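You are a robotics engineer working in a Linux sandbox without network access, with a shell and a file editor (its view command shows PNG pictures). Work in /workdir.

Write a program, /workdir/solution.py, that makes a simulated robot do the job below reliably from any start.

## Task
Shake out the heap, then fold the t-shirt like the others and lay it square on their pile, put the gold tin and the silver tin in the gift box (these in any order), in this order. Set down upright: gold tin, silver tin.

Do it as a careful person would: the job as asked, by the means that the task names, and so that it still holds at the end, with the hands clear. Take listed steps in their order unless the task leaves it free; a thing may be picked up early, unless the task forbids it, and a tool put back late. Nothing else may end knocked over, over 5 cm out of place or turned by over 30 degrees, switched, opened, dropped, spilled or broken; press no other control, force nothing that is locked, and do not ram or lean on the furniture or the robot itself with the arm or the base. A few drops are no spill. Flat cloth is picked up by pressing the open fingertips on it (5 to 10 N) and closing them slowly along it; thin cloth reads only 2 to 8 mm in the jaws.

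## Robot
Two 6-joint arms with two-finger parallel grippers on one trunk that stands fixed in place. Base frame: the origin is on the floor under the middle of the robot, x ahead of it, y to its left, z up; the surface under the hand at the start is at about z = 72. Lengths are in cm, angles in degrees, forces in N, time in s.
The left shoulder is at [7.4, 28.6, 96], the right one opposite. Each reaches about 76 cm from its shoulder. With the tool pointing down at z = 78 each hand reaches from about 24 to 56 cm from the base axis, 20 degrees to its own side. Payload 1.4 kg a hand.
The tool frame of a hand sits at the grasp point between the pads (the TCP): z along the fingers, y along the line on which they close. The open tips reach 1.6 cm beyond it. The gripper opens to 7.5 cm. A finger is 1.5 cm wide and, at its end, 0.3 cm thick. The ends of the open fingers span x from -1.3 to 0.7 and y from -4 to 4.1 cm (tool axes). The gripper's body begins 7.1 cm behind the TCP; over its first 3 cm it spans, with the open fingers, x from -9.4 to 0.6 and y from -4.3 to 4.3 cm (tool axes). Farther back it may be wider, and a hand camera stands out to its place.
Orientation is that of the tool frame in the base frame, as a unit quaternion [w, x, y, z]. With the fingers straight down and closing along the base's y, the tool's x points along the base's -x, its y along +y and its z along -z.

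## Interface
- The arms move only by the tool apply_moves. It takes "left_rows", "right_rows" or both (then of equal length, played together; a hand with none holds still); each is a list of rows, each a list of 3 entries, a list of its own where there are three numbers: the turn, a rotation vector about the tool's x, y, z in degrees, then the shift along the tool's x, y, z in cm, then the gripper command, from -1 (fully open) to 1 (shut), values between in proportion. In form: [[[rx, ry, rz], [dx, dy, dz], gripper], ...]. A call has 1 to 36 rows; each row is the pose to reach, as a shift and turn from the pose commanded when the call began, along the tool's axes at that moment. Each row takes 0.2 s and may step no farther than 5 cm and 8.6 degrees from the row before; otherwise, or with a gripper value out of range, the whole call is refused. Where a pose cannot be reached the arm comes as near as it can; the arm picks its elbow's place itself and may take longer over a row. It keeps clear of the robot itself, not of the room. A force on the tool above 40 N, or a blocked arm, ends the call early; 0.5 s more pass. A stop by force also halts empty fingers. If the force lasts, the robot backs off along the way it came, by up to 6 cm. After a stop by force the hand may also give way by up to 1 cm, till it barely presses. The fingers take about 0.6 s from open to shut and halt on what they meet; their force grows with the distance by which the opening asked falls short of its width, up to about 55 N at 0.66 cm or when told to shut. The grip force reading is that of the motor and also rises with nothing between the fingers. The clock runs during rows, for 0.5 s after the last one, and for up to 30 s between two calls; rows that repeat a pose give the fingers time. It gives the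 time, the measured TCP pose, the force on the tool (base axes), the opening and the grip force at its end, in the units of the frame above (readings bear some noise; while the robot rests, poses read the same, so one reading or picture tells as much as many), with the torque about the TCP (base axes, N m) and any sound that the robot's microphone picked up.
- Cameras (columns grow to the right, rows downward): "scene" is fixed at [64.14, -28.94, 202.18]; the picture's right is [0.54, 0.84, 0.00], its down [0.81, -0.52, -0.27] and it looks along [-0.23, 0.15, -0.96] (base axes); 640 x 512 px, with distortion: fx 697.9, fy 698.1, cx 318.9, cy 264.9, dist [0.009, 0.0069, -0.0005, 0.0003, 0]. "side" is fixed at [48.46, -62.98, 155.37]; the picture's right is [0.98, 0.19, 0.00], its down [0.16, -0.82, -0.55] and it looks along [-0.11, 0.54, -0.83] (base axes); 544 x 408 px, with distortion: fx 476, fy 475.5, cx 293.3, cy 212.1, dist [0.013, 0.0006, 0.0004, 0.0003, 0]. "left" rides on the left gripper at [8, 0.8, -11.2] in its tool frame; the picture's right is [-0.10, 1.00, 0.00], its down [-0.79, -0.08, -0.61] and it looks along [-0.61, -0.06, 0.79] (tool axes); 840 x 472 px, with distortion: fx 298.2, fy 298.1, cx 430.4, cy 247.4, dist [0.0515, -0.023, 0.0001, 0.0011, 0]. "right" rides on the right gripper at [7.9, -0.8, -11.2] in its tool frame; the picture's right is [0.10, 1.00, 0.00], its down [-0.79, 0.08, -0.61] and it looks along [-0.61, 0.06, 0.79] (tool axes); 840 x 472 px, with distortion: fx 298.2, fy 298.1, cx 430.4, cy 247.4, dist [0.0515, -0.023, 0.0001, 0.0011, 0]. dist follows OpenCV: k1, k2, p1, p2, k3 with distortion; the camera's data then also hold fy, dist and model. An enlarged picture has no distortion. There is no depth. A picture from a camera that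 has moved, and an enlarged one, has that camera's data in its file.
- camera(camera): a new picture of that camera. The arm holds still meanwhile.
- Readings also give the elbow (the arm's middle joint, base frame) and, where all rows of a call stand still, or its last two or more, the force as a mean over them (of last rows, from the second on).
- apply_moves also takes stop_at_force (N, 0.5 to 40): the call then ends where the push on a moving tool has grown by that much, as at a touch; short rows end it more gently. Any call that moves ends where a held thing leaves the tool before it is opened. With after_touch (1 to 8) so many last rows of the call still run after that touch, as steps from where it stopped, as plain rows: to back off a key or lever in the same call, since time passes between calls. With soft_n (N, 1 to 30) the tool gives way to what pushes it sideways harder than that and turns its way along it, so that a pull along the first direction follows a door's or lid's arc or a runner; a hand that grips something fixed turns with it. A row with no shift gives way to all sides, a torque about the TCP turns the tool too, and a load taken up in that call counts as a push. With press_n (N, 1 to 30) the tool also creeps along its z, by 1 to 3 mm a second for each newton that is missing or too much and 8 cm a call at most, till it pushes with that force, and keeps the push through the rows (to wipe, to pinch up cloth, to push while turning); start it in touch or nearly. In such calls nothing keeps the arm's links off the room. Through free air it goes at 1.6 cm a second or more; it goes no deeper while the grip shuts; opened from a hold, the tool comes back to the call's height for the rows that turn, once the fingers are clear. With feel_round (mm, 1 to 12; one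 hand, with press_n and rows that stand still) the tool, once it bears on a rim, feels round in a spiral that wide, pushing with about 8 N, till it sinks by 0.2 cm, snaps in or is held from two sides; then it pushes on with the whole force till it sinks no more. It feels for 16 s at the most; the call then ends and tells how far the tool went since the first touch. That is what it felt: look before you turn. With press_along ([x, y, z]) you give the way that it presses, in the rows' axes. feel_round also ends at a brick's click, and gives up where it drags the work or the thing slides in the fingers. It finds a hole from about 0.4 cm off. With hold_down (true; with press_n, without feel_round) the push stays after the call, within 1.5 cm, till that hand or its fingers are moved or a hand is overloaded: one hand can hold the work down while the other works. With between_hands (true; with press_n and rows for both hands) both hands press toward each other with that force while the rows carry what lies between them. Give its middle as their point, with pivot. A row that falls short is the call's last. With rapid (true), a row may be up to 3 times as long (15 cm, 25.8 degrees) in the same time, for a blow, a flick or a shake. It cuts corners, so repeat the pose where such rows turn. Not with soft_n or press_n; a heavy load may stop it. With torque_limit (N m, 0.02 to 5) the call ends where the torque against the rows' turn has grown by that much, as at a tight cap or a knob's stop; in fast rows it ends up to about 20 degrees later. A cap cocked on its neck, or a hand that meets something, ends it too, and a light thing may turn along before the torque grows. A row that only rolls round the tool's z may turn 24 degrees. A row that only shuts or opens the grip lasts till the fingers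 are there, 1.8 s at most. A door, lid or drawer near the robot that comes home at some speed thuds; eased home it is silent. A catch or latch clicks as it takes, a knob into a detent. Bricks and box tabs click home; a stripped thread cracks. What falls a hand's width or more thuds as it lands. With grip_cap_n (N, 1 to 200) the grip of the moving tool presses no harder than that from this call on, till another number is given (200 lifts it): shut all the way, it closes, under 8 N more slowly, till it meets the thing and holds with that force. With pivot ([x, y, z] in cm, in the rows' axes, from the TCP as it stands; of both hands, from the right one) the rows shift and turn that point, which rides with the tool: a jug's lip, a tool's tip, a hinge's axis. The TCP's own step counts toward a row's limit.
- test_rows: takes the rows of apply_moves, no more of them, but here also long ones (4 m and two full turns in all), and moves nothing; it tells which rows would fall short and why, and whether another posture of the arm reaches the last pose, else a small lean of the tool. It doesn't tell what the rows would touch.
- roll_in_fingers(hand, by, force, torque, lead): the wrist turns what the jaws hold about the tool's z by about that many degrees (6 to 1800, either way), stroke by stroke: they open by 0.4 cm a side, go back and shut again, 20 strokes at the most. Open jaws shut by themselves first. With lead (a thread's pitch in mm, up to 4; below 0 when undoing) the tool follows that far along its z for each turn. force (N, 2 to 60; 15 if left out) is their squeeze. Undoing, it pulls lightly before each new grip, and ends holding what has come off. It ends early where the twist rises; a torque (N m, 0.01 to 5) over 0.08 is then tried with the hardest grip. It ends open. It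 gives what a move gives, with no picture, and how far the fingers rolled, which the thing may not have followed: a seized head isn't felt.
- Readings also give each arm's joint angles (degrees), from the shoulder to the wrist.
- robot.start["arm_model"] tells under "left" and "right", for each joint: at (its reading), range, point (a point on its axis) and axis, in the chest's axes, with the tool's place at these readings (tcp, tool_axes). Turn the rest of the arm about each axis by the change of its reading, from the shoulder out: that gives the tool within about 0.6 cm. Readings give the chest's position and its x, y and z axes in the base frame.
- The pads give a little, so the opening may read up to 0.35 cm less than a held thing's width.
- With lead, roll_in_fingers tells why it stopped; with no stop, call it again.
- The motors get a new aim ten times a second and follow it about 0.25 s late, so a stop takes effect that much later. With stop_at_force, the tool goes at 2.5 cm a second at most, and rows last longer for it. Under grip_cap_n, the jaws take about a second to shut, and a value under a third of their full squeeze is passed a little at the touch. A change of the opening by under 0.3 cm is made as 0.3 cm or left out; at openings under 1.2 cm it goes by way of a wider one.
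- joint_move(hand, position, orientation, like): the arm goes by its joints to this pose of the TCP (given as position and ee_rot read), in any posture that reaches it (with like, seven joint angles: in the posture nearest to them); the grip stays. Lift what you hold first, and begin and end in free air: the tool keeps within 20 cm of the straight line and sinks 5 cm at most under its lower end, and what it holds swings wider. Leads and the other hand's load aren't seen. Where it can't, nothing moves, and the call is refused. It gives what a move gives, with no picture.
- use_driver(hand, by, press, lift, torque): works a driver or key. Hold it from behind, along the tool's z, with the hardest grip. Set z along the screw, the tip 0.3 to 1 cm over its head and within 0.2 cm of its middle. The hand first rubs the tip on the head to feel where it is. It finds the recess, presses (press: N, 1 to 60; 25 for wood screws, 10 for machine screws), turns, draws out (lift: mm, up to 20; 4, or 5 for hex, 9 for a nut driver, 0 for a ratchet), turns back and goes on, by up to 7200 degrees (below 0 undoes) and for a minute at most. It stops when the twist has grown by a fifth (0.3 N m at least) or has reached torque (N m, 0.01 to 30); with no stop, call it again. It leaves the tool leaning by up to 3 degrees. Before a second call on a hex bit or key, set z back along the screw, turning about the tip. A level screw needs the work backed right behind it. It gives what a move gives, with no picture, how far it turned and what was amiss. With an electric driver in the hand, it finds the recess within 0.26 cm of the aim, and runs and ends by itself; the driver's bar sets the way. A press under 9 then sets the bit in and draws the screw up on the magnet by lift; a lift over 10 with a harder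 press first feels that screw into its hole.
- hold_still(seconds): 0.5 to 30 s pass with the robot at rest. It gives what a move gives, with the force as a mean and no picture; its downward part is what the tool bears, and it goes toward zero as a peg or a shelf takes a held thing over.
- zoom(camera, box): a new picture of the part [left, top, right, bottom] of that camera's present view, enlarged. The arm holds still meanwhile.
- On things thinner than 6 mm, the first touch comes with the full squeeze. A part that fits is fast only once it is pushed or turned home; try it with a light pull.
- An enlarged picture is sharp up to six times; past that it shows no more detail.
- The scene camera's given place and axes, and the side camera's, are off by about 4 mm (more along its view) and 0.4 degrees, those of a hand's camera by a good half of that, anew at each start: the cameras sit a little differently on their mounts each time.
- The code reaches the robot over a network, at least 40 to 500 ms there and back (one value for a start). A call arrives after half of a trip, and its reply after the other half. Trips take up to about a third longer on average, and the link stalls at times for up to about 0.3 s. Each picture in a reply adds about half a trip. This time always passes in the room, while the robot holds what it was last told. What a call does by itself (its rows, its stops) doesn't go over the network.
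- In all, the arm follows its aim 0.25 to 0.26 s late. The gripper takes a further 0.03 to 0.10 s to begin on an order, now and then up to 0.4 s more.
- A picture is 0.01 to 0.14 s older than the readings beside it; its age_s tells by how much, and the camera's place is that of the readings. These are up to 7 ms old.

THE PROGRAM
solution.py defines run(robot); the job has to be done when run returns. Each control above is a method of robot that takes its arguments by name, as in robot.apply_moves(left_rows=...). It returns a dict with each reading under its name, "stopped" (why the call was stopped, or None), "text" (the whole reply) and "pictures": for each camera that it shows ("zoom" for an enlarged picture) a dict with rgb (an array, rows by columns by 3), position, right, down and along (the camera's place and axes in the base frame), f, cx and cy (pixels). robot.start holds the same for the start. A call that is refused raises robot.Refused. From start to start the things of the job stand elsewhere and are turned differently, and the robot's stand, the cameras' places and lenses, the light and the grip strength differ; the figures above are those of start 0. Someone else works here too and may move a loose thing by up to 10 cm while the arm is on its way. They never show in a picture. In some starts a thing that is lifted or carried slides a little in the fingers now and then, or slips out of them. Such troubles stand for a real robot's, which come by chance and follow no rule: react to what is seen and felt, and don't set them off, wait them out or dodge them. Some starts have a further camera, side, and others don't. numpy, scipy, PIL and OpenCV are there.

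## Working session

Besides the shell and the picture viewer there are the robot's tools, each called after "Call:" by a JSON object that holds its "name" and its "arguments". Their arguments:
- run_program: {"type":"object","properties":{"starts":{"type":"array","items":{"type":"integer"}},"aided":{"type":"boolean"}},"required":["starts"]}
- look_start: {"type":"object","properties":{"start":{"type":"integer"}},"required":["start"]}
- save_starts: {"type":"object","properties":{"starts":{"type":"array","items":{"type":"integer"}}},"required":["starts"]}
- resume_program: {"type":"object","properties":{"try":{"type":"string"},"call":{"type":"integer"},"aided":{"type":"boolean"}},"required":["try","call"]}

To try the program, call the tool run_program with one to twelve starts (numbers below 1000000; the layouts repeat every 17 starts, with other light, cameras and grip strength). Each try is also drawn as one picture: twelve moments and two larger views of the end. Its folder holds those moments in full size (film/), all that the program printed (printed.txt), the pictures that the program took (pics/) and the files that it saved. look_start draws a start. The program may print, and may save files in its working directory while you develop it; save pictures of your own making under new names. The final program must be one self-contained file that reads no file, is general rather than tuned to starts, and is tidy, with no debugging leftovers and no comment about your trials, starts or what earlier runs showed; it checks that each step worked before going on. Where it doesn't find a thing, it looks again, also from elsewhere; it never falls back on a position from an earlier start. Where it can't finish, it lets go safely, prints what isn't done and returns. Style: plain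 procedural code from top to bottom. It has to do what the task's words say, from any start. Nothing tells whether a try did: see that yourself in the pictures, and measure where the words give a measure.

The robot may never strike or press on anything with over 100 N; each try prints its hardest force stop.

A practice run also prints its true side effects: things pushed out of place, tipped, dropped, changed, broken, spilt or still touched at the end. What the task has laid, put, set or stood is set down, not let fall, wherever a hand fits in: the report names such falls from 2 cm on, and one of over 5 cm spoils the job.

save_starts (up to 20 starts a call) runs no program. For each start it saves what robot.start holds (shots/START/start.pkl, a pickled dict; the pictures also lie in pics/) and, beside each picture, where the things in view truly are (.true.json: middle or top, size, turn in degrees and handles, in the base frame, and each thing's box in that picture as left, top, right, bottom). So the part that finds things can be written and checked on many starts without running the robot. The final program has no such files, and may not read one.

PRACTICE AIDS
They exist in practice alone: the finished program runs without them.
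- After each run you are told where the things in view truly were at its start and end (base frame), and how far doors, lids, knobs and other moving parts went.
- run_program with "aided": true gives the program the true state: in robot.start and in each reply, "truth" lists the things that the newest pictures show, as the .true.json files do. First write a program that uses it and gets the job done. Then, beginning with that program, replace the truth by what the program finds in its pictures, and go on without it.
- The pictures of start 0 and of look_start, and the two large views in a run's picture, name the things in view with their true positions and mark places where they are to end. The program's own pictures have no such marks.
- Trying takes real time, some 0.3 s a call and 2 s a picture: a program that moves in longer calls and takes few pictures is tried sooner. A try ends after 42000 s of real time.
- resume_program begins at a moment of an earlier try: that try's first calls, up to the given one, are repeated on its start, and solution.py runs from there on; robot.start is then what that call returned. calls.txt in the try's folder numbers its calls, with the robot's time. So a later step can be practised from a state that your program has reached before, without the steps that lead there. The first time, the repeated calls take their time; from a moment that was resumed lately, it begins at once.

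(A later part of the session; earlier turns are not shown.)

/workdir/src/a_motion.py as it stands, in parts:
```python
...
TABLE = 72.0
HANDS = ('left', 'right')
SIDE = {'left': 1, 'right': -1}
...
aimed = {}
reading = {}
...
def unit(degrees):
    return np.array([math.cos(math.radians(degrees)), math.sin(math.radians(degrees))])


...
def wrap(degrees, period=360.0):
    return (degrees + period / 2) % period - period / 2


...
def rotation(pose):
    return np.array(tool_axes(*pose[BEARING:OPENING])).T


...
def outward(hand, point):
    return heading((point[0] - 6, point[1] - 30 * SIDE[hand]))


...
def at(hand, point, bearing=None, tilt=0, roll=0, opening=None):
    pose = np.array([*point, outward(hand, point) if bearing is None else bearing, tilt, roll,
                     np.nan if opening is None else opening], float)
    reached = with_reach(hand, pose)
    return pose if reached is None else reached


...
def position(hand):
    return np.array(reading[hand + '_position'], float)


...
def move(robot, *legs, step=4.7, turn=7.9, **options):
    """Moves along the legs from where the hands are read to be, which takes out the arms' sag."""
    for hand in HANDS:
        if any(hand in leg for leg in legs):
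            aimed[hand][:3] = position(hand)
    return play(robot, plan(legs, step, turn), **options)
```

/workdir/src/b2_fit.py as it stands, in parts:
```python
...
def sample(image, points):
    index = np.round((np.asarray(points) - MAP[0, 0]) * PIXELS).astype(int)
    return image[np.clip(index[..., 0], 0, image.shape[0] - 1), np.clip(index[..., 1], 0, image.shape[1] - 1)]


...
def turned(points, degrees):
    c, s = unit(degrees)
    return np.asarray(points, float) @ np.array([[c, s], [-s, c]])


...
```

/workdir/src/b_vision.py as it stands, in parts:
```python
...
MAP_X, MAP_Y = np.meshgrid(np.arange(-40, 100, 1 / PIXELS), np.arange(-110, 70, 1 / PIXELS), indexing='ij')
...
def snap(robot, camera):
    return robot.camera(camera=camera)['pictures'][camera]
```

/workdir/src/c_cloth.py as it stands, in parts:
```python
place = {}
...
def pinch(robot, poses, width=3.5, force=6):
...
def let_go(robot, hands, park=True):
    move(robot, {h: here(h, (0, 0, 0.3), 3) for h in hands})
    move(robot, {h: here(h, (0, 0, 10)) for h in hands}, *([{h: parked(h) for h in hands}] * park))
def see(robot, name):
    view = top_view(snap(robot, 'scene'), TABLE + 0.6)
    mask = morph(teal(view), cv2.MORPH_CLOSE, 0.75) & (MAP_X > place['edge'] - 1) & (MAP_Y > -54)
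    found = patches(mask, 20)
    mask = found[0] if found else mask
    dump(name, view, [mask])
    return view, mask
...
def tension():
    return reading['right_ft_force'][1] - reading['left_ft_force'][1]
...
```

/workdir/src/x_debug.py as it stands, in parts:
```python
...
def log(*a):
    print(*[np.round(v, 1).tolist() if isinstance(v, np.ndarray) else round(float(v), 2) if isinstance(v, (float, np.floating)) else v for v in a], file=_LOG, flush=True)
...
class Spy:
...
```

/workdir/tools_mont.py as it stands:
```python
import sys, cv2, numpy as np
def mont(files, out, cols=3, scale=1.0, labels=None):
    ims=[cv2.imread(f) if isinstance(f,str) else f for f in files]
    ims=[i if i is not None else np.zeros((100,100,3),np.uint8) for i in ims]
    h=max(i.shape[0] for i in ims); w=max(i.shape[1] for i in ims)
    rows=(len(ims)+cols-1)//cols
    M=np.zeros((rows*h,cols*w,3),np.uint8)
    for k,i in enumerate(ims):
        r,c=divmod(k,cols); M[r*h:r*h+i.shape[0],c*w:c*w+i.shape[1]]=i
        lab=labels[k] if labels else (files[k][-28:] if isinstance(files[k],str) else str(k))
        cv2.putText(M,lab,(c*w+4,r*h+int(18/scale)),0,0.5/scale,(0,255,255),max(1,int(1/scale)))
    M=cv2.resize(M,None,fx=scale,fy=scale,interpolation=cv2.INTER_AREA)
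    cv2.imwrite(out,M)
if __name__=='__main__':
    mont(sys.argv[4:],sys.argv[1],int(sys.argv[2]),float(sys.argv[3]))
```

```bash
cd /workdir; cat src/x_debug.py src/c_cloth.py mk.sh dev.py dry.py; cat src/e12.py
```

```text
import os, time
START = int(os.getcwd().split('start')[-1].split('_')[0]) if 'start' in os.getcwd() else 0
_LOG = open('log.txt', 'w')
NCALL = [0]
TRUTH = {}
def log(*a):
    print(*[np.round(v, 1).tolist() if isinstance(v, np.ndarray) else round(float(v), 2) if isinstance(v, (float, np.floating)) else v for v in a], file=_LOG, flush=True)
def note_truth(r):
    for t in r.get('truth', []) if isinstance(r.get('truth'), list) else []:
        TRUTH[t['name'] + (' %d' % round((t['centre'][2] - 73.6) / 2.1) if t['name'].startswith('folded') else '')] = t
def shirt_truth():
    return TRUTH.get('teal promo t-shirt', {})
class Spy:
    def __init__(s, robot):
        s.robot = robot; s.start = robot.start; s.Refused = robot.Refused; s.t0 = time.time(); note_truth(robot.start)
    def __getattr__(s, name):
        def call(**k):
            import sys
            f = sys._getframe(1); names = []
            while f and f.f_code.co_name != 'run':
                if f.f_code.co_name not in ('play', 'move', 'snap', '<listcomp>', '<dictcomp>'): names.append(f.f_code.co_name)
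                f = f.f_back
            r = getattr(s.robot, name)(**k); NCALL[0] += 1; note_truth(r)
            tag = '%d %s' % (NCALL[0], '<'.join(names[:2]))
            if name == 'apply_moves':
                parts = []
                for h in HANDS:
                    if h + '_rows' in k:
                        w, x, y, z = r[h + '_ee_rot']
                        e = np.degrees((Rotation.from_quat([x, y, z, w]).inv() * Rotation.from_matrix(rotation(aimed[h]))).magnitude())
                        parts.append('%s %s b%.0f t%.0f err%s %.0fdeg F%s w%.2f' % (h[0], np.round(aimed[h][:3], 1).tolist(), aimed[h][3], aimed[h][4], np.round(np.array(r[h + '_position']) - aimed[h][:3], 1).tolist(), e, r[h + '_ft_force'], r[h + '_grip_width']))
                log(tag, 't=%.1f' % r['time'], 'real %.0f' % (time.time() - s.t0), 'n', len(k.get('left_rows') or k.get('right_rows')), r['stopped'] or '', ' | '.join(parts))
                extra = [l for l in r['text'].split('\n') if not l.startswith(('time', 'left_', 'right_', 'chest', 'truth')) and 'joints allow' not in l]
                if extra: log('    TEXT', ' | '.join(extra)[:500])
            else:
                t = shirt_truth()
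                log(tag, name, k.get('camera', ''), *([np.array(t['own_corners']).round().astype(int).tolist(), 'neck', t.get('neck'), 'open', t.get('lies_open')] if t and k.get('camera') == 'scene' and 'own_corners' in t else []))
            return r
        return call
def dump(name, view, masks=(), points=(), box=(10, 95, -75, 45)):
    im = np.clip(view * 215, 0, 255).astype(np.uint8)[:, :, ::-1].copy()
    for m, c in zip(masks, ((0, 255, 255), (255, 0, 255), (0, 128, 255))):
        cv2.drawContours(im, cv2.findContours(m.astype(np.uint8), cv2.RETR_LIST, cv2.CHAIN_APPROX_NONE)[0], -1, c, 1)
    px = lambda p: (int((p[1] + 110) * PIXELS), int((p[0] + 40) * PIXELS))
    for p in points: cv2.circle(im, px(p), 4, (0, 0, 255), -1)
    t = shirt_truth()
    if 'own_corners' in t:
        for i, p in enumerate(t['own_corners']): cv2.circle(im, px(p), 3, (255, 128, 0) if i < 2 else (255, 255, 255), -1)
        if t.get('neck'): cv2.circle(im, px(t['neck']), 3, (0, 255, 0), -1)
    a, b = px((box[0], box[2])), px((box[1], box[3]))
    cv2.imwrite('v_%03d_%s.png' % (NCALL[0], name), im[a[1]:b[1], a[0]:b[0]][::-1, ::-1])


place = {}
def parked(hand, opening=None):
    return at(hand, (28, 40, 100) if hand == 'left' else (22, -54, 100), opening=opening)
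def here(hand, by=(0, 0, 0), opening=None):
    return shifted([*position(hand), *aimed[hand][BEARING:]], by, opening)
def pinch_pose(hand, spot, bearing=None, roll=0):
    pose = at(hand, (*spot, TABLE + 2), bearing, 0, roll)
    pose[:3] = np.array([*spot, TABLE + 0.3]) - 1.6 * rotation(pose)[:, 2]
    return pose
def pinch(robot, poses, width=3.5, force=6):
    move(robot, {h: shifted(p, (0, 0, 9), width) for h, p in poses.items()},
         {h: shifted(p, (0, 0, 4), width) for h, p in poses.items()})
    pressed = {h: shifted(pressing(h, p, force), opening=width) for h, p in poses.items()}
    move(robot, {h: shifted(p, opening=width) for h, p in poses.items()}, pressed, pressed,
         {**{h: shifted(p, opening=1.4) for h, p in pressed.items()}, 'rows': 3},
         {h: shifted(p, opening=0) for h, p in pressed.items()},
         {h: shifted(p, (0, 0, 2), 0) for h, p in poses.items()}, step=2.5)
    return all(gap(h) > 0.08 for h in poses)
def shake(robot, hands, times=2):
    play(robot, {h: [shifted(aimed[h], (0, 0, -10)), aimed[h]] * times for h in hands}, rapid=True)
def let_go(robot, hands, park=True):
    move(robot, {h: here(h, (0, 0, 0.3), 3) for h in hands})
    move(robot, {h: here(h, (0, 0, 10)) for h in hands}, *([{h: parked(h) for h in hands}] * park))
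def see(robot, name):
    view = top_view(snap(robot, 'scene'), TABLE + 0.6)
    mask = morph(teal(view), cv2.MORPH_CLOSE, 0.75) & (MAP_X > place['edge'] - 1) & (MAP_Y > -54)
    found = patches(mask, 20)
    mask = found[0] if found else mask
    dump(name, view, [mask])
    return view, mask
def tip_spot(mask, score, radius=3.0):
    points = MAP[mask]
    tip = points[np.argmax(score(points))]
    return points[np.linalg.norm(points - tip, axis=1) < radius].mean(0), tip
def tension():
    return reading['right_ft_force'][1] - reading['left_ft_force'][1]
def pair(x, z, width, middle, tilt=0, bearing=12):
    return {h: at(h, (x, middle + SIDE[h] * width / 2, z), -SIDE[h] * bearing, tilt) for h in HANDS}
def stretch(robot, width, z, middle, x=46):
    move(robot, {h: here(h, (0, 0, 6)) for h in HANDS}, pair(x, z, width - 2, middle))
    for k in range(7):
        width = position('left')[1] - position('right')[1]
        if tension() > 6: break
        move(robot, pair(x, z, width + 3, middle))
    log('stretched', width, tension())
    shake(robot, HANDS)
    return width
def which(p):
    c = np.array(shirt_truth()['own_corners']); d = np.linalg.norm(c[:, :2] - p[:2], axis=1)
    return int(d.argmin()), round(float(d.min()), 1)
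#!/bin/sh
cd /workdir; cat src/a_motion.py src/b_vision.py src/b2_fit.py src/x_debug.py src/c_cloth.py "$@" > solution.py; python3 -m py_compile solution.py
import os,json,glob,sys
import numpy as np, cv2
from PIL import Image
exec(open('/workdir/src/a_motion.py').read()); exec(open('/workdir/src/b_vision.py').read())
def load(f):
    p=json.load(open(f[:-4]+'.json')); p['rgb']=np.array(Image.open(f).convert('RGB')); return p
def fine(p,z,box,k=12):
    X_,Y_=np.meshgrid(np.arange(box[1],box[0],-1/k),np.arange(box[3],box[2],-1/k),indexing='ij')
    px=project(p,np.dstack([X_,Y_,np.full_like(X_,z)]))
    im=cv2.remap(p['rgb'],np.nan_to_num(px,nan=-99).astype(np.float32),None,cv2.INTER_CUBIC)[:,:,::-1].copy()
    for x in range(int(np.ceil(box[0]/5))*5,box[1],5):
        r=int((box[1]-x)*k); im[r,::4]=(0,0,255); cv2.putText(im,str(x),(0,r),0,0.4,(0,0,255))
    for y in range(int(np.ceil(box[2]/5))*5,box[3],5):
        c=min(int((box[3]-y)*k),im.shape[1]-1); im[::4,c]=(0,0,255); cv2.putText(im,str(y),(c,10),0,0.4,(0,0,255))
    return im
exec(open('/workdir/src/b2_fit.py').read())
def show(view,fit=None,masks=(),box=(20,80,-60,25),text=''):
    im=np.clip(view*215,0,255).astype(np.uint8)[:,:,::-1].copy()
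    px=lambda p:(int((p[1]+110)*PIXELS),int((p[0]+40)*PIXELS))
    for m,c in zip(masks,((0,255,255),(255,0,255))):
        cv2.drawContours(im,cv2.findContours(m.astype(np.uint8),cv2.RETR_LIST,cv2.CHAIN_APPROX_NONE)[0],-1,c,1)
    if fit:
        P=turned(OUTLINE,fit['angle'])+fit['origin']
        cv2.polylines(im,[np.array([px(p) for p in P])],True,(0,0,255),1)
        for p in turned(fit['seen'],fit['angle'])+fit['origin']: cv2.circle(im,px(p),1,(0,255,0),-1)
        text+=' s%.0f m%d sh%.2f'%(fit['score'],fit['missing'],fit['share'])
    a,b=px((box[0],box[2])),px((box[1],box[3]))
    im=im[a[1]:b[1],a[0]:b[0]][::-1,::-1].copy()
    cv2.putText(im,text,(2,12),0,0.42,(255,0,0),1); return im
def tile(ims,cols,out='tmp/m.png',scale=1):
    while len(ims)%cols: ims.append(np.zeros_like(ims[0]))
    im=np.vstack([np.hstack(ims[i:i+cols]) for i in range(0,len(ims),cols)])
    cv2.imwrite(out,cv2.resize(im,None,fx=scale,fy=scale,interpolation=cv2.INTER_AREA))
"""dry run: a fake robot that only checks rows and reach"""
import sys,os,pickle,json,runpy,numpy as np
from kin import *
st=int(sys.argv[1]); os.makedirs(f'tmp/dry_start{st}',exist_ok=True)
S=pickle.load(open(f'shots/{st%17}/start.pkl','rb'))
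S['truth']=[t for c in S['pictures'] for t in json.load(open(f'shots/{st%17}/pics/000_{c}.true.json'))['things']]
class Robot:
    class Refused(Exception): pass
    def __init__(s):
        s.start=S; s.t=0; s.n=0; s.P={h:(np.array(S[h+'_position']),quat2R(S[h+'_ee_rot'])) for h in('left','right')}
    def reply(s):
        r=dict(S); r['time']=s.t; r['stopped']=None; r['text']=''
        for h,(p,R) in s.P.items():
            q=Rot.from_matrix(R).as_quat(); r[h+'_position']=p.round(2).tolist(); r[h+'_ee_rot']=[q[3],*q[:3]]; r[h+'_grip_width']=0.3
        r['right_ft_force']=[0,9,0]
        return r
    def apply_moves(s,rapid=False,**k):
        s.n+=1
        for h in('left','right'):
            rows=k.get(h+'_rows')
            if not rows: continue
            assert len(rows)<=36
            a=(np.zeros(3),Rot.identity()); f=3 if rapid else 1; p,R=s.P[h]; bad=[]
            for rv,d,g in rows:
                b=(np.array(d),Rot.from_rotvec(rv,degrees=True))
                assert np.linalg.norm(b[0]-a[0])<=5*f and np.degrees((a[1].inv()*b[1]).magnitude())<=8.6*f and -1<=g<=1,(h,a[0],b[0],g,np.degrees((a[1].inv()*b[1]).magnitude()))
                a=b
                if margin(h,p+R@a[0],R@a[1].as_matrix())<0: bad.append(np.round(p+R@a[0]).tolist())
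            if bad: print('call',s.n,'unreachable',h,len(bad),bad[0],bad[-1])
            s.P[h]=(p+R@a[0],R@a[1].as_matrix()); n=len(rows)
        s.t+=.2*n+.8
        return s.reply()
    def camera(s,camera): s.t+=.4; s.n+=1; return {'pictures':{camera:S['pictures'][camera]}}
    def zoom(s,camera,box): s.n+=1; return {'pictures':{'zoom':S['pictures'][camera]}}
src=os.path.abspath('solution.py'); os.chdir(f'tmp/dry_start{st}')
R=Robot(); runpy.run_path(src)['run'](R); print('time',R.t)


def apart(): return float(np.linalg.norm(position('left') - position('right')))
def ridge(x, z, width, middle):
    return {h: at(h, (x, middle + SIDE[h] * width / 2, z), -SIDE[h] * 12, 0, -SIDE[h] * 78) for h in HANDS}
def run(robot):
    robot = Spy(robot); reading.update(robot.start); place['edge'] = 33
    aimed['left'] = np.array([50, 4.4, 114, -12, 46, -78, 0.]); aimed['right'] = np.array([50, -38.4, 114, 12, 32, 78, 0.])
    middle = -18.5; width = 47.5
    move(robot, ridge(50, 116, width, middle))
    log('tension', tension(), apart())
    shake(robot, HANDS)
    snap(robot, 'side')
    a = 35; w = 24
    move(robot, ridge(a + 17, 72 + w + 17, width, middle), ridge(a, 72 + w, width, middle), step=2.5)
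    snap(robot, 'side')
    move(robot, ridge(a + 14, 82, width - 1, middle), ridge(a + 20, 77, width - 3.5, middle), ridge(a + 22, 75.5, width - 4.5, middle), step=2.5)
    let_go(robot, HANDS)
    view, mask = see(robot, 'strip'); snap(robot, 'side')
    points = MAP[mask]; y = (points[:, 1].min() + points[:, 1].max()) / 2
    row = points[abs(points[:, 1] - y) < 2]
    spot = np.array([(row[:, 0].min() + row[:, 0].max()) / 2, y]); log('spot', spot, np.ptp(points, axis=0), np.ptp(row, axis=0))
    pinch(robot, {'right': pinch_pose('right', spot, 0)}, 7.4, 10)
    move(robot, {'right': here('right', (0, 0, 28))}, step=3)
    snap(robot, 'side')
    move(robot, {'right': at('right', (62, -25, 101), 0, 60, 90)}, step=3)
    snap(robot, 'side')
    move(robot, {'right': at('right', (62, -25, 97), 0, 60, 90)}, {'right': at('right', (40, -25, 77), 0, 45, 90)}, step=2.5)
    snap(robot, 'side')
    move(robot, {'right': here('right', (0, 0, 0), 3)})
    move(robot, {'right': here('right', (-4, 0, 4), 3)}, {'right': here('right', (-4, 0, 14), 3)}, {'right': parked('right')})
    see(robot, 'half'); snap(robot, 'side')
```

View /workdir/start0/pics/000_scene.png

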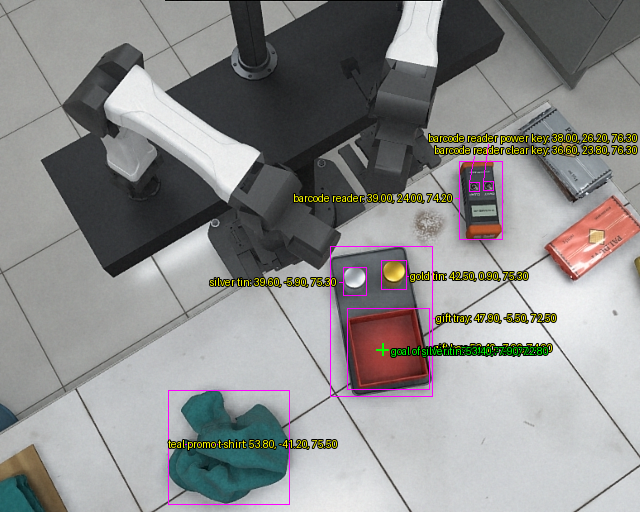

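```bash
cd /workdir; cat src/e5.py src/e9.py src/e10.py src/e11.py src/e14.py src/e16.py; ls runs; ls runs/016_start11 runs/016_start11/pics; cat shots/1/pics/000_side.true.json 2>/dev/null | head -c 3000
```

```text
place = {}
def parked(hand, opening=None):
    return at(hand, (28, 40, 100) if hand == 'left' else (20, -56, 100), opening=opening)
def pinch_pose(hand, spot, bearing=None, tilt=0):
    pose = at(hand, (*spot, TABLE + 2), bearing, tilt)
    pose[:3] = np.array([*spot, TABLE + 0.3]) - 1.6 * rotation(pose)[:, 2]
    return pose
def pinch(robot, spots, width=4.0):
    tilt = max(pinch_pose(h, s)[TILT] for h, s in spots.items())
    poses = {h: pinch_pose(h, s, None, tilt) for h, s in spots.items()}
    move(robot, {h: shifted(p, (0, 0, 8), width) for h, p in poses.items()})
    move(robot, {h: shifted(p, (0, 0, 0.5), width) for h, p in poses.items()}, step=3)
    openings = [width] * 4 + list(np.linspace(width, 0, 7)[1:]) + [0, 0]
    play(robot, {h: [shifted(aimed[h], opening=o) for o in openings] for h in poses}, press_n=6,
         press_along=[math.sin(math.radians(tilt)), 0, math.cos(math.radians(tilt))])
    for h in poses: aimed[h][:3] = position(h)
    return all(gap(h) > 0.08 for h in poses)
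def shake(robot, hands, times=2):
    play(robot, {h: [shifted(aimed[h], (0, 0, -10)), aimed[h]] * times for h in hands}, rapid=True)
def let_go(robot, hands):
    move(robot, {**{h: shifted(aimed[h], opening=3.5) for h in hands}, 'rows': 2}, {h: shifted(aimed[h], (0, 0, 10), 3.5) for h in hands}, {h: parked(h) for h in hands}, loaded=True)
def see(robot, name):
    view = top_view(snap(robot, 'scene'), TABLE + 1)
    mask = morph(teal(view), cv2.MORPH_CLOSE, 0.75) & (MAP_X > place['edge'] - 1) & (MAP_Y > -54)
    found = patches(mask, 20)
    return view, found[0] if found else mask
def tip_spot(mask, score, radius=3.5):
    points = MAP[mask]
    tip = points[np.argmax(score(points))]
    return points[np.linalg.norm(points - tip, axis=1) < radius].mean(0), tip
def tension():
    return reading['right_ft_force'][1] - reading['left_ft_force'][1]
def pair(x, z, width, middle, tilt=0, bearing=12):
    return {h: at(h, (x, middle + SIDE[h] * width / 2, z), -SIDE[h] * bearing, tilt) for h in HANDS}
def stretch(robot, width, z, middle):
    move(robot, {h: shifted(aimed[h], (0, 0, 6)) for h in HANDS}, pair(44, z, width - 5, middle))
    width -= 2
    for k in range(8):
        move(robot, pair(44, z, width, middle), loaded=True)
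        if tension() > 8: break
        width += 2
    width = position('left')[1] - position('right')[1]
    log('stretched', width, tension())
    move(robot, pair(44, z, width, middle), loaded=True)
    shake(robot, HANDS)
    return width
def lay(robot, width, depth, middle, x0, x1):
    move(robot, pair(x0, TABLE + depth + 2, width, middle), loaded=True)
    move(robot, pair(x0, TABLE + depth, width, middle), pair(x1, TABLE + 4, width, middle), step=4, loaded=True)
def which(p):
    c = np.array(shirt_truth()['own_corners']); d = np.linalg.norm(c[:, :2] - p[:2], axis=1)
    return int(d.argmin()), round(float(d.min()), 1)

def run(robot):
    robot = Spy(robot); reading.update(robot.start)
    for h in HANDS: take_measured_pose(h)
    move(robot, {h: parked(h) for h in HANDS}); snap(robot, 'scene'); snap(robot, 'side')
    tray = TRUTH['gift tray']; bx, by = TRUTH['barcode reader']['centre'][:2]; edge = place['edge'] = bx - 11
    axis = tray['yaw'] + 90; rim = np.array(tray['centre'][:2]) - 13.3 * unit(axis)
    goal = np.array([bx + 12, by - 4]); tilt = at('left', (*goal, 74.5), 0, 0, -85)[TILT]
    def rim_pose(xy, axis, z, opening): return np.array([*xy, z, axis, tilt, -90 if axis > -5 else 90, opening])
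    best = max((-90, 90), key=lambda r: min(joint_margin('left', [*rim, 74.5, axis, tilt, r]), joint_margin('left', [*goal, 74.5, 0, tilt, r])))
    def rim_pose(xy, axis, z, opening): return np.array([*xy, z, axis, tilt, best, opening])
    move(robot, {'left': rim_pose(rim, axis, 86, 3)}); move(robot, {'left': rim_pose(rim, axis, 77, 3)})
    move(robot, {'left': rim_pose(rim, axis, 71, 3)}, stop_at_force=5)
    z = position('left')[2]
    move(robot, {'left': shifted(aimed['left'], (0, 0, 0.1))}, {'left': shifted(aimed['left'], (0, 0, 0.1), 0), 'rows': 4})
    move(robot, {'left': rim_pose((goal[0], rim[1] + 6), 0, z + 0.6, 0)}, {'left': rim_pose(goal, 0, z + 0.6, 0)}, step=2, turn=4)
    let_go(robot, ['left'])
    view, mask = see(robot, 'heap'); dump('heap', view)
    log('tray', TRUTH['gift tray']['centre'], TRUTH['gift tray']['yaw'], 'wanted', goal + [13.3, 0])
    middle = min(0, by - 38)
    c = shirt_truth()['centre'][:2]
    move(robot, {'right': at('right', (*c, 90), opening=4)})
    move(robot, {'right': at('right', (*c, 77.5), opening=4)}, step=3)
    move(robot, {'right': shifted(aimed['right'], opening=0), 'rows': 4})
    hand = 'right'; xl = max(42, edge + 13)
    for k in range(5):
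        y0, y1 = min(middle + 24, 12), middle - 33
        move(robot, {hand: shifted(aimed[hand], (0, 0, 10))}, {hand: at(hand, (xl, min(y0, aimed[hand][Y] * .5 + y0 * .5), 131))})
        shake(robot, [hand])
        if gap(hand) < 0.08: print('lost'); return
        move(robot, {hand: at(hand, (xl, y0, 126))}, {hand: at(hand, (xl, y1, TABLE + 5))})
        view, mask = see(robot, 'strip')
        spot, tip = tip_spot(mask, lambda p: p[:, 1])
        length = float(np.linalg.norm(tip - position(hand)[:2]))
        dump('strip', view, [mask], [spot]); log('strip', k, 'length', length, 'held', which(position(hand)), 'tip', which(tip))
        if k >= 1 and length > 50 or k == 3:
            if pinch(robot, {'left': spot}): break
            log('missed'); let_go(robot, ['left']); continue
        move(robot, {hand: shifted(aimed[hand], opening=4), 'rows': 2}, {hand: shifted(aimed[hand], (0, 0, 9), 4)})
        if not pinch(robot, {hand: spot}): log('missed')
    width = stretch(robot, np.linalg.norm(position('left') - position('right')), TABLE + 44, middle)
    snap(robot, 'side'); snap(robot, 'scene')
    ends = [which(position(h)) for h in HANDS]; log('ends', ends)
    outward_lay = START % 2 == 0
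    if outward_lay: lay(robot, width, 36, middle, edge + 3, min(edge + 40, 66))
    else: lay(robot, width, 36, middle, 66, edge + 3)
    held = {h: position(h)[:2] for h in HANDS}
    let_go(robot, HANDS)
    view, mask = see(robot, 'diag'); snap(robot, 'side')
    sgn = -1 if outward_lay else 1
    apex, tip = tip_spot(mask, lambda p: sgn * p[:, 0])
    near = min(HANDS, key=lambda h: np.linalg.norm(held[h] - tip))
    corner = tip_spot(mask, lambda p: SIDE[near] * p[:, 1] - 0.7 * sgn * p[:, 0])[0]
    dump('diag', view, [mask], [apex, corner]); log('apex', which(tip), 'corner', which(corner))
    spots = {near: corner, OTHER[near]: apex}
    if pinch_pose(OTHER[near], apex)[TILT] > 44 or joint_margin(OTHER[near], pinch_pose(OTHER[near], apex)) < 0 or (corner[1] - apex[1]) * SIDE[near] < 5:
        far = OTHER[near]; spots = {near: apex, far: tip_spot(mask, lambda p: SIDE[far] * p[:, 1] - 0.7 * sgn * p[:, 0])[0]}; log('other pair')
    if not pinch(robot, spots): print('missed pair'); return
    width = stretch(robot, np.linalg.norm(position('left') - position('right')), TABLE + 54, middle)
    snap(robot, 'side'); snap(robot, 'scene')
    ends2 = [which(position(h)) for h in HANDS]; log('ends', ends2)
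    lay(robot, width, 44, middle, 6 + math.sqrt(69 ** 2 - (30 - middle - width / 2) ** 2), edge + 1)
    let_go(robot, HANDS)
    view, mask = see(robot, 'side'); snap(robot, 'side'); dump('side', view, [mask])
    print(ends, ends2, 'open', shirt_truth().get('lies_open'), 't', reading['time'])


def apart(): return float(np.linalg.norm(position('left') - position('right')))
def run(robot):
    robot = Spy(robot); reading.update(robot.start); place['edge'] = 33
    aimed['left'] = np.array([34, 7.7, 76, -12, 0, 0, 0.]); aimed['right'] = np.array([34, -45.7, 76, 12, 0, 0, 0.])
    move(robot, pair(29, 86, 51, -17), pair(38, 80, 48, -17), pair(39, 76, 48, -17))
    let_go(robot, HANDS)
    view, mask = see(robot, 'sleeves')
    spots = {h: tip_spot(mask, lambda p: p[:, 0] + 0.6 * SIDE[h] * p[:, 1], 4)[0] for h in HANDS}
    log('spots', *spots.values())
    if not pinch(robot, {h: pinch_pose(h, s) for h, s in spots.items()}, 3): return
    middle = -17; width = apart() + 1
    move(robot, {h: here(h, (0, 0, 10)) for h in HANDS}, pair(54, 124, width, middle))
    log('tension', tension(), apart())
    shake(robot, HANDS)
    snap(robot, 'side')
    move(robot, pair(62, 121, width, middle), {**pair(62, 121, width, middle), 'rows': 2}, pair(28, 90, width, middle), step=4)
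    see(robot, 'hemheld'); snap(robot, 'side')
    move(robot, pair(28, 96, width, middle))
    view, mask = see(robot, 'hemheld2')
    move(robot, {'right': at('right', (38, middle - width / 2 + 2, 79), 12)})
    let_go(robot, ['right'])
    view, mask = see(robot, 'top'); snap(robot, 'side')
    neck = shirt_truth()['neck']
    band = mask & (np.abs(MAP_Y - neck[1] - 11) < 1)
    spot = np.array([MAP_X[band].max() - 1.7, neck[1] + 11]); log('spot', spot)
    if not pinch(robot, {'right': pinch_pose('right', spot)}, 3): return
    width = 41
    move(robot, {h: here(h, (0, 0, 10)) for h in HANDS}, pair(48, 122, width - 2, middle))
    move(robot, pair(50, 122, width, middle)); log('tension', tension(), apart())
    shake(robot, HANDS)
    snap(robot, 'side')
    move(robot, pair(62, 118, width, middle), {**pair(62, 118, width, middle), 'rows': 2}, pair(30, 84, width, middle), step=4)
    see(robot, 'side'); snap(robot, 'side')
    print(shirt_truth().get('lies_open'))


def apart(): return float(np.linalg.norm(position('left') - position('right')))
def run(robot):
    robot = Spy(robot); reading.update(robot.start); place['edge'] = 33
    aimed['left'] = np.array([28, -1.2, 90, -12, 0, 0, 0.]); aimed['right'] = np.array([28, -32.8, 90, 12, 0, 0, 0.])
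    middle = -17
    move(robot, pair(36, 86, 31, middle), pair(41, 77, 30, middle))
    let_go(robot, ['right'])
    move(robot, {'left': at('left', (38, 6, 82), -30)})
    view, mask = see(robot, 'top'); snap(robot, 'side')
    neck = shirt_truth()['neck']
    band = mask & (np.abs(MAP_Y - neck[1] - 11) < 1)
    spot = np.array([MAP_X[band].max() - 1.7, neck[1] + 11]); log('spot', spot)
    if not pinch(robot, {'right': pinch_pose('right', spot)}, 3): return
    width = 40
    move(robot, {h: here(h, (0, 0, 10)) for h in HANDS}, pair(50, 120, width - 2, middle))
    move(robot, pair(50, 122, width, middle)); log('tension', tension(), apart())
    shake(robot, HANDS)
    snap(robot, 'side')
    move(robot, pair(62, 118, width, middle), {**pair(62, 118, width, middle), 'rows': 2}, pair(33, 84, width, middle), step=4)
    see(robot, 'side'); snap(robot, 'side')
    print(shirt_truth().get('lies_open'))


def apart(): return float(np.linalg.norm(position('left') - position('right')))
def on_shirt(fit, u, v): return turned((u, v), fit['angle']) + fit['origin']
def inside_edge(mask, start, direction, inset):
    line = start + np.arange(-6, 8, 0.25)[:, None] * direction
    return line[np.nonzero(sample(mask, line))[0].max()] - inset * direction
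def ridge(x, z, width, middle):
    return {h: at(h, (x, middle + SIDE[h] * width / 2, z), -SIDE[h] * 12, 0, -SIDE[h] * 78) for h in HANDS}
def run(robot):
    robot = Spy(robot); reading.update(robot.start); place['edge'] = 33
    aimed['left'] = np.array([50, 3, 122, -12, 68, 0, 0.]); aimed['right'] = np.array([50, -37, 122, 12, 58, 0, 0.])
    middle = -17; width = 42
    move(robot, pair(63, 114, width, middle), {**pair(63, 114, width, middle), 'rows': 3})
    log('tension', tension(), apart())
    move(robot, pair(63, 111, width, middle), pair(37, 85, width, middle), pair(37, 77, width - 2, middle), step=4)
    let_go(robot, HANDS)
    view, mask = see(robot, 'side'); snap(robot, 'side')
    bare = morph((view.min(2) > 0.45) & ~mask, cv2.MORPH_CLOSE, .5) & ~mask
    fit = fit_shirt(mask, bare, 42, range(-25, 26, 5))
    down = turned((0, 1), fit['angle'])
    spots = {'right': inside_edge(mask, on_shirt(fit, 10.75, 3.2), -down, 1.6), 'left': inside_edge(mask, on_shirt(fit, 10.75, 45), down, 1.6)}
    log('fit', fit['angle'], fit['origin'], fit['score'], *spots.values())
    dump('fit', view, [mask], [*spots.values(), *(on_shirt(fit, *p) for p in OUTLINE)])
    if not pinch(robot, {h: pinch_pose(h, s, -90 * SIDE[h]) for h, s in spots.items()}, 2.6): return
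    width = apart() + 0.5
    move(robot, {h: here(h, (-2, 0, 8)) for h in HANDS}, ridge(50, 114, width, middle))
    log('tension', tension(), apart())
    shake(robot, HANDS)
    snap(robot, 'side')
    a = 36; w = 21
    move(robot, ridge(a + 17, 72 + w + 17, width, middle), ridge(a, 72 + w, width, middle), step=2.5)
    snap(robot, 'side')
    move(robot, ridge(a + w - 3, 76, width, middle), ridge(a + w, 75.5, width, middle), step=2.5)
    snap(robot, 'side')
    let_go(robot, HANDS)
    see(robot, 'strip'); snap(robot, 'side')


PILES = {1: (45.2, -72.7, 1), 9: (41.8, -69.1, -21), 3: (41.5, -69, -8), 2: (46, -60, -21), 14: (44.1, -73, -7), 15: (48.2, -73.9, -2)}
def run(robot):
    robot = Spy(robot); reading.update(robot.start)
    for h in HANDS: take_measured_pose(h)
    *c, yaw = PILES[START]; c = np.array(c); f, l = unit(yaw), unit(yaw + 90)
    def tell():
        snap(robot, 'right')
        log('PILE', [(k[-7:], t['centre'][:2], t['yaw']) for k, t in TRUTH.items() if k.startswith('folded') or 'board' in k])
    def look(d=26):
        b = outward('right', c)
        move(robot, {'right': here('right', (0, 0, 10))}, {'right': at('right', (*(c - d * unit(b)), 104), b, 12, 0, 7.5)})
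        tell()
    look(); log(TRUTH['t-shirt board'])
    if START == 9:
        p = at('right', (0, 0, 80), yaw - 60, 35); p[TILT] = 35; p[OPENING] = 0
        p[:3] = np.array([*(c + 16 * l - 2 * f), 72.1]) - 1.6 * rotation(p)[:, 2]
        move(robot, {'right': shifted(p, (0, 0, 12))}, {'right': shifted(p, (0, 0, 2))})
        q = shifted(pressing('right', p, 2), opening=0)
        move(robot, {'right': q}, step=1)
        for k in range(3):
            q = shifted(q, (*(-4 * l), 0))
            play(robot, plan([{'right': q}], 1, 7))
            tell()
    else:
        force = {1: 8, 3: 14, 14: 20}[START]
        p = at('right', (*(c - 14.2 * f + 8 * l), 74.2), yaw - 90, 0, 0, 0)
        move(robot, {'right': shifted(p, (0, 0, 12))}, {'right': shifted(p, (0, 0, 2))})
        q = shifted(pressing('right', p, force), opening=0)
        move(robot, {'right': p}, {'right': q}, step=1)
        tell()
        for k in range(3):
            q = shifted(q, (*(5 * l - f), 0)); q[TILT] -= 4
            play(robot, plan([{'right': q}], 1, 7))
            tell()
    move(robot, {'right': here('right', (0, 0, 6))})
    look()


def apart(): return float(np.linalg.norm(position('left') - position('right')))
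def on_shirt(fit, u, v): return turned((u, v), fit['angle']) + fit['origin']
def inside_edge(mask, start, direction, inset):
    line = start + np.arange(-6, 8, 0.25)[:, None] * direction
    return line[np.nonzero(sample(mask, line))[0].max()] - inset * direction
def run(robot):
    robot = Spy(robot); reading.update(robot.start); place['edge'] = 33
    aimed['left'] = np.array([28, -1.2, 96, -12, 0, 0, 0.]); aimed['right'] = np.array([28, -32.8, 96, 12, 0, 0, 0.])
    move(robot, pair(38, 88, 31, -17), pair(42, 78, 30, -17))
    let_go(robot, HANDS)
    view, mask = see(robot, 'top')
    bare = morph((view.min(2) > 0.45) & ~mask, cv2.MORPH_CLOSE, .5) & ~mask
    fit = fit_shirt(mask, bare, 44, range(65, 116, 5))
    up = turned((0, -1), fit['angle'])
    spots = {h: inside_edge(mask, on_shirt(fit, 12 * SIDE[h], 3.8), up, 1.4) for h in HANDS}
    log('fit', fit['angle'], fit['origin'], fit['score'], *spots.values())
    dump('fit', view, [mask], [*spots.values(), *(on_shirt(fit, *p) for p in OUTLINE)])
    if not pinch(robot, {h: pinch_pose(h, s) for h, s in spots.items()}, 3): return
    width = apart() + 2; middle = -13; a = 36
    move(robot, {h: here(h, (0, 0, 10)) for h in HANDS}, pair(48, 124, width, middle, bearing=8))
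    log('tension', tension(), apart())
    shake(robot, HANDS)
    snap(robot, 'side')
    move(robot, pair(a, 121, width, middle, bearing=8), {**pair(a, 121, width, middle, bearing=8), 'rows': 3})
    move(robot, pair(a, 117, width, middle, bearing=8), pair(a + 24, 93, width, middle, bearing=8), step=2.5)
    snap(robot, 'side')
    move(robot, pair(a + 10, 79, width, middle, bearing=8), pair(a + 4, 75.5, width - 1.5, middle, bearing=8), step=2.5)
    let_go(robot, HANDS)
    see(robot, 'half'); snap(robot, 'side')
002_start1
003_start3
004_start3
005_start11
005_start12
005_start4
005_start8
006_start1
006_start15
006_start2
006_start3
007_start1
007_start10
007_start14
007_start15
007_start20
007_start22
007_start23
007_start3
007_start32
007_start5
007_start6
007_start9
008_start1
008_start10
008_start11
008_start12
008_start14
008_start15
008_start3
008_start6
008_start8
008_start9
009_start11
010_start3
011_start11
012_start11
013_start11
014_start11
015_start11
016_start11
017_start14
017_start3
017_start9
018_start1
018_start14
018_start3
018_start9
019_start11
020_start11
runs/016_start11:
calls.txt
film
film.png
log.txt
pics
printed.txt
solution.py
v_009_strip.png
v_021_half.png

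runs/016_start11/pics:
140_side.json
140_side.png
142_side.json
142_side.png
147_scene.json
147_scene.png
148_side.json
148_side.png
153_side.json
153_side.png
155_side.json
155_side.png
157_side.json
157_side.png
161_scene.json
161_scene.png
162_side.json
162_side.png
{"time_s": 0.0, "things": [{"name": "teal promo t-shirt", "centre": [45.2, -38.9, 75.5], "corners": [[57.6, -37.8, 72.3], [48.1, -27.4, 72.3], [36.6, -44.0, 78.0], [44.9, -48.5, 75.2]], "top_z": 82.3, "own_corners": [[39.1, -41.4, 72.1], [44.2, -36.6, 72.1], [56.0, -39.9, 72.1], [47.5, -42.8, 72.1]], "lies_open": 0.17, "neck": [46.7, -41.1, 79.6], "box": [60, 184, 169, 290]}, {"name": "gold tin", "centre": [34.0, 5.5, 75.3], "size": [4.1, 4.1, 5.8], "yaw": -102.0, "tilt": 0, "foot_top_z": [72.4, 78.2], "box": [326, 323, 356, 369]}, {"name": "gift box", "top": [46.5, -1.0, 72.8], "size": [11.6, 11.6], "yaw": -102.0}, {"name": "silver tin", "centre": [32.5, -1.8, 75.3], "size": [4.1, 4.1, 5.8], "yaw": -102.0, "tilt": 0, "foot_top_z": [72.4, 78.2], "box": [300, 290, 327, 333]}, {"name": "gift tray", "centre": [40.6, 0.3, 72.5], "size": [15.0, 27.0, 1.1], "yaw": -102.0, "tilt": 0, "foot_top_z": [72.0, 73.1], "box": [183, 293, 384, 433]}, {"name": "gift box", "centre": [46.5, -1.0, 74.9], "size": [12.5, 12.5, 5.0], "yaw": -102.0, "tilt": 0, "foot_top_z": [72.4, 77.4], "box": [188, 312, 308, 433]}, {"name": "barcode reader clear key", "centre": [31.6, 28.8, 76.3], "handles": [[31.6, 28.8, 76.5]], "moves": "slides", "axis": [0.0, 0.0, -1.0], "now": -0.0, "shut_open": [0.0, 0.2]}, {"name": "barcode reader", "centre": [34.0, 29.0, 74.2], "size": [15.1, 6.2, 4.4], "yaw": -30.0, "tilt": 0, "foot_top_z": [72.0, 76.4], "box": [498, 424, 530, 433]}, {"name": "barcode reader power key", "centre": [33.0, 31.2, 76.3], "handles":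 [[33.0, 31.2, 76.5]], "moves": "slides", "axis": [0.0, 0.0, -1.0], "now": -0.0, "shut_open": [0.0, 0.2]}]}
```

```bash
cd /workdir
cat runs/013_start11/log.txt | cut -c1-260; ls runs/013_start11 runs/013_start11/pics; cat pm.py; sed -n 70,90p runs/013_start11/calls.txt | cut -c1-150
```

```text
1  t=137.1 real 35 n 7  l [39.0, 7.0, 76.0] b-12 t0 err[-1.3, 0.8, -0.6] 1deg F[-1.3, -0.5, 0.3] w0.29 | r [39.0, -41.0, 76.0] b12 t0 err[-1.6, -0.6, -1.2] 2deg F[-0.6, 0.2, 0.5] w0.26
2 let_go t=137.9 real 50 n 1  l [37.7, 7.8, 75.7] b-12 t0 err[0.1, 0.5, -0.2] 1deg F[0.5, -0.2, -1.1] w2.99 | r [37.4, -41.6, 75.1] b12 t0 err[0.3, -0.5, -0.1] 1deg F[-1.4, -0.3, -0.3] w2.94
3 let_go t=141.1 real 74 n 12  l [28.0, 40.0, 100.0] b24 t0 err[0.3, -0.3, 0.3] 2deg F[0.0, 0.6, -1.3] w2.99 | r [22.0, -54.0, 100.0] b-56 t0 err[0.4, -0.3, -0.3] 1deg F[-0.4, 0.9, -1.3] w2.94
4 see camera scene [[52, -34, 72], [51, 0, 73], [38, 9, 73], [38, -42, 73]] neck [31.2, -16.4, 69.9] open 0.48
spots [49.900001525878906, -2.200000047683716] [50.400001525878906, -33.0]
5 pinch t=145.0 real 78 n 13  l [49.5, -2.0, 77.8] b-36 t16 err[0.6, 0.5, 0.6] 1deg F[0.0, 0.9, 0.3] w2.99 | r [50.4, -33.0, 77.9] b-4 t0 err[-0.1, 0.1, 1.0] 1deg F[-2.3, 0.4, 0.0] w2.94
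6 pinch t=153.7 real 188 n 11  l [49.5, -2.0, 75.8] b-36 t16 err[-0.1, 0.0, -1.3] 1deg F[0.7, -0.9, 2.3] w0.26 | r [50.4, -33.0, 75.9] b-4 t0 err[-0.6, 0.4, -1.7] 2deg F[-0.3, 0.8, -0.3] w0.29
7  t=156.9 real 219 n 12  l [54.0, -1.2, 124.0] b-12 t80 err[-0.4, -1.0, -0.3] 1deg F[-2.7, 1.4, -3.2] w0.26 | r [54.0, -32.8, 124.0] b12 t66 err[0.4, -0.5, 0.6] 1deg F[-2.2, 1.2, -2.8] w0.29
tension -0.2 31.2
8 shake t=159.1 real 233 n 4  l [54.0, -1.2, 124.0] b-12 t80 err[-0.5, -1.1, 0.4] 1deg F[-1.8, 1.6, -3.0] w0.26 | r [54.0, -32.8, 124.0] b12 t66 err[0.2, -0.2, 1.8] 1deg F[-1.2, 0.8, -1.4] w0.29
9  camera side
10  t=163.5 real 270 n 17  l [28.0, -1.2, 90.0] b-12 t0 err[0.6, -0.0, 0.4] 2deg F[-0.1, -1.7, 0.6] w0.26 | r [28.0, -32.8, 90.0] b12 t0 err[0.5, 0.3, -0.5] 2deg F[-1.4, 1.3, -0.8] w0.29
11 see camera scene [[30, -32, 88], [30, 0, 88], [57, 3, 74], [49, -36, 72]] neck [62.5, -17.0, 72.2] open 0.66
12  camera side
13  t=165.0 real 290 n 2  l [28.0, -1.2, 96.0] b-12 t0 err[-0.3, 0.2, -1.4] 1deg F[0.7, -3.0, -1.0] w0.26 | r [28.0, -32.8, 96.0] b12 t0 err[-0.3, 0.2, -0.6] 2deg F[-0.6, 0.9, -0.1] w0.29
14 see camera scene [[29, -32, 94], [29, 0, 93], [50, 4, 74], [44, -37, 72]] neck [56.5, -16.8, 72.2] open 0.59
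15  t=167.0 real 313 n 5  r [38.0, -30.8, 79.0] b12 t0 err[-0.8, 0.3, 0.7] 3deg F[-2.3, 2.8, 1.1] w0.31
16 let_go t=168.3 real 328 n 1  r [37.2, -30.5, 80.0] b12 t0 err[0.3, -0.5, -0.2] 1deg F[0.1, 0.6, 0.8] w2.99
17 let_go t=171.4 real 365 n 12  r [22.0, -54.0, 100.0] b-56 t0 err[0.7, -0.3, -0.3] 1deg F[-0.8, 1.1, -1.9] w2.99
18 see camera scene [[32, 1, 62], [29, 1, 93], [34, -2, 57], [32, -9, 38]] neck [23.7, 7.3, 45.5] open 0.12
19  camera side
runs/013_start11:
calls.txt
film
film.png
log.txt
pics
printed.txt
solution.py
v_004_sleeves.png
v_011_hemheld.png
v_014_hemheld2.png
v_018_top.png

runs/013_start11/pics:
096_scene.json
096_scene.png
102_side.json
102_side.png
105_scene.json
105_scene.png
106_side.json
106_side.png
108_scene.json
108_scene.png
112_scene.json
112_scene.png
113_side.json
113_side.png
import sys,glob
from tools_mont import mont
fs=sorted(glob.glob(f'runs/{sys.argv[1]}_start*/pics/*.png'))
if len(sys.argv)>4: fs=eval('fs['+sys.argv[4]+']')
mont(fs,'tmp/m.png',int(sys.argv[2]),float(sys.argv[3]),[f.split('/')[-1][:-4] for f in fs]); print(len(fs))
70 135.0 s apply_moves
71 137.1 s apply_moves
72 137.9 s apply_moves
73 141.1 s apply_moves
74 141.2 s camera
75 145.0 s apply_moves
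76 153.7 s apply_moves
77 156.9 s apply_moves
78 159.1 s apply_moves
79 159.3 s camera
80 163.5 s apply_moves
81 163.6 s camera
82 163.9 s camera
83 165.0 s apply_moves
84 165.2 s camera
85 167.0 s apply_moves
86 168.3 s apply_moves
87 171.4 s apply_moves
88 171.6 s camera
89 171.8 s camera
```

```bash
cd /workdir; python3 pm.py 013 2 0.9 '1:5'
```

```text
4
```

View /workdir/tmp/m.png

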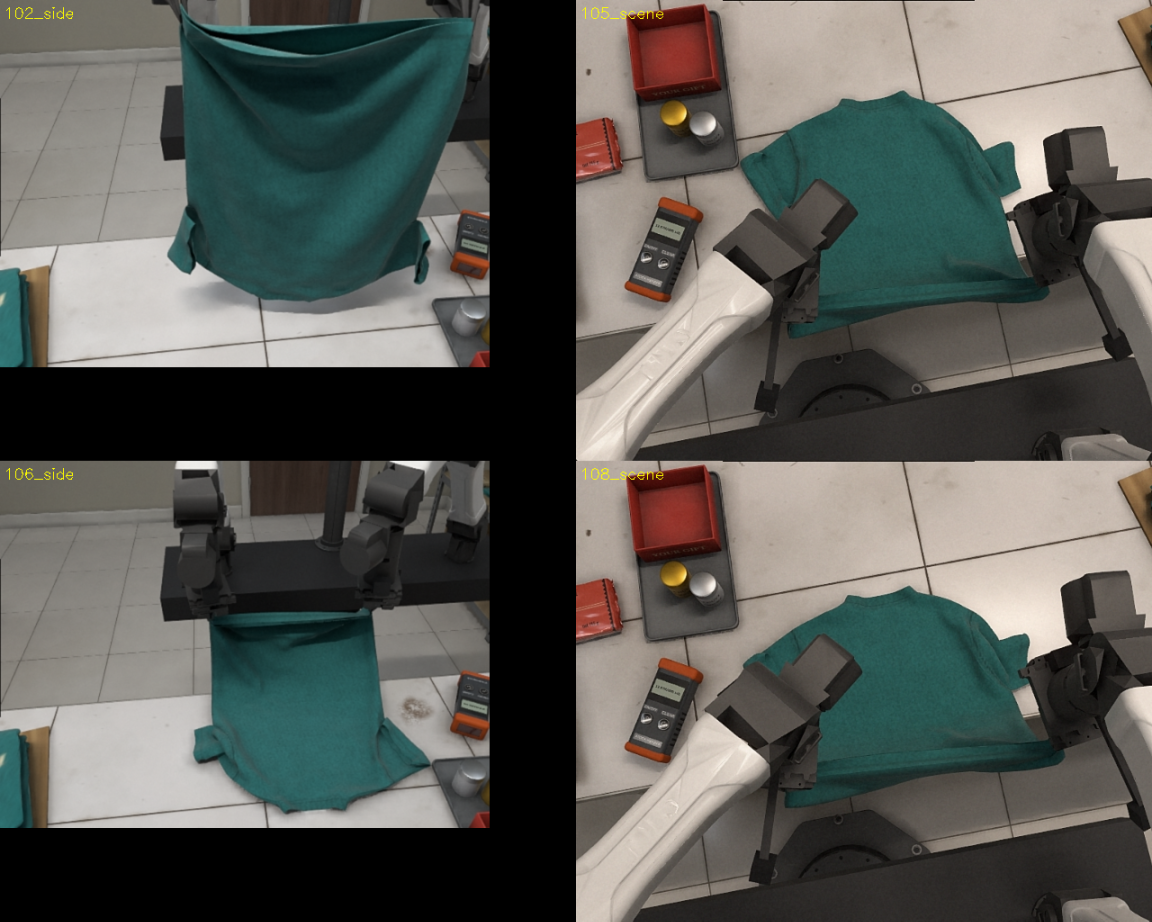

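```bash
cd /workdir; cat >> src/c_cloth.py <<'E'
def apart(): return float(np.linalg.norm(position('left') - position('right')))
def on_shirt(fit, u, v): return turned((u, v), fit['angle']) + fit['origin']
def inside_edge(mask, start, direction, inset):
    line = start + np.arange(-6, 8, 0.25)[:, None] * direction
    return line[np.nonzero(sample(mask, line))[0].max()] - inset * direction
def facing_pose(hand, point, yaw, opening=None):
    """Jaws closing across yaw; the fingers lean outward as far as the reach asks."""
    bearing = outward(hand, point)
    bearing += 0.4 * wrap(yaw - bearing) * (abs(wrap(yaw - bearing)) < 60)
    return at(hand, point, bearing, 0, wrap(yaw - bearing), opening)
def abreast(centre, z, width, angle=0):
    return {h: facing_pose(h, (*(np.asarray(centre) + SIDE[h] * width / 2 * unit(angle + 90)), z), angle) for h in HANDS}
def scoop_pose(hand, spot, yaw):
    pose = facing_pose(hand, (*spot, TABLE + 2), yaw)
    pose[:3] = np.array([*spot, TABLE + 0.3]) - 1.6 * rotation(pose)[:, 2]
    return pose
E
cat > src/e17.py <<'E'


def run(robot):
    robot = Spy(robot); reading.update(robot.start); place['edge'] = 33
    aimed['left'] = np.array([28, -1.2, 90, -12, 0, 0, 0.]); aimed['right'] = np.array([28, -32.8, 90, 12, 0, 0, 0.])
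    m = -17; width = 34
    move(robot, abreast((39, m), 93, width), step=3)
    log('tension', tension(), apart()); snap(robot, 'side')
    move(robot, abreast((54, m), 83, width), abreast((60, m), 76, width - 1.5), step=3)
    move(robot, abreast((60, m), 75, width - 2))
    let_go(robot, HANDS)
    view, mask = see(robot, 'half'); snap(robot, 'side')
    near = np.percentile(MAP_X[mask], 0.5)
    band = mask & (abs(MAP_X - near - 2.5) < 0.5)
    spots = {'left': (near + 1.8, MAP_Y[band].max() - 0.9), 'right': (near + 1.8, MAP_Y[band].min() + 0.9)}
    log('spots', spots)
    if not pinch(robot, {h: scoop_pose(h, s, 0) for h, s in spots.items()}, 4): return
    width = apart() + 3; phi = 25; F = np.array([59.5, -14]); d = unit(phi)
    move(robot, abreast((44, m), 90, width - 2), abreast((44, m), 103, width), step=4)
    log('tension', tension(), apart()); snap(robot, 'side')
    move(robot, abreast(F - 23 * d, 100, width, phi), {**abreast(F - 23 * d, 100, width, phi), 'rows': 2})
    snap(robot, 'side')
    move(robot, abreast(F - 23 * d, 97, width, phi), abreast(F - 3 * d, 77.5, width - 1, phi), abreast(F, 75.5, width - 3, phi), step=3)
    let_go(robot, HANDS)
    view, mask = see(robot, 'flipped'); snap(robot, 'side')
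E
./mk.sh src/e17.py && python3 dry.py 11
```

```text
call 9 unreachable left 15 [47.0, -30.0, 87.0] [55.0, -48.0, 79.0]
call 10 unreachable left 24 [55.0, -48.0, 76.0] [55.0, -48.0, 76.0]
call 11 unreachable left 11 [53.0, -44.0, 77.0] [49.0, -31.0, 83.0]
time 43.0
```

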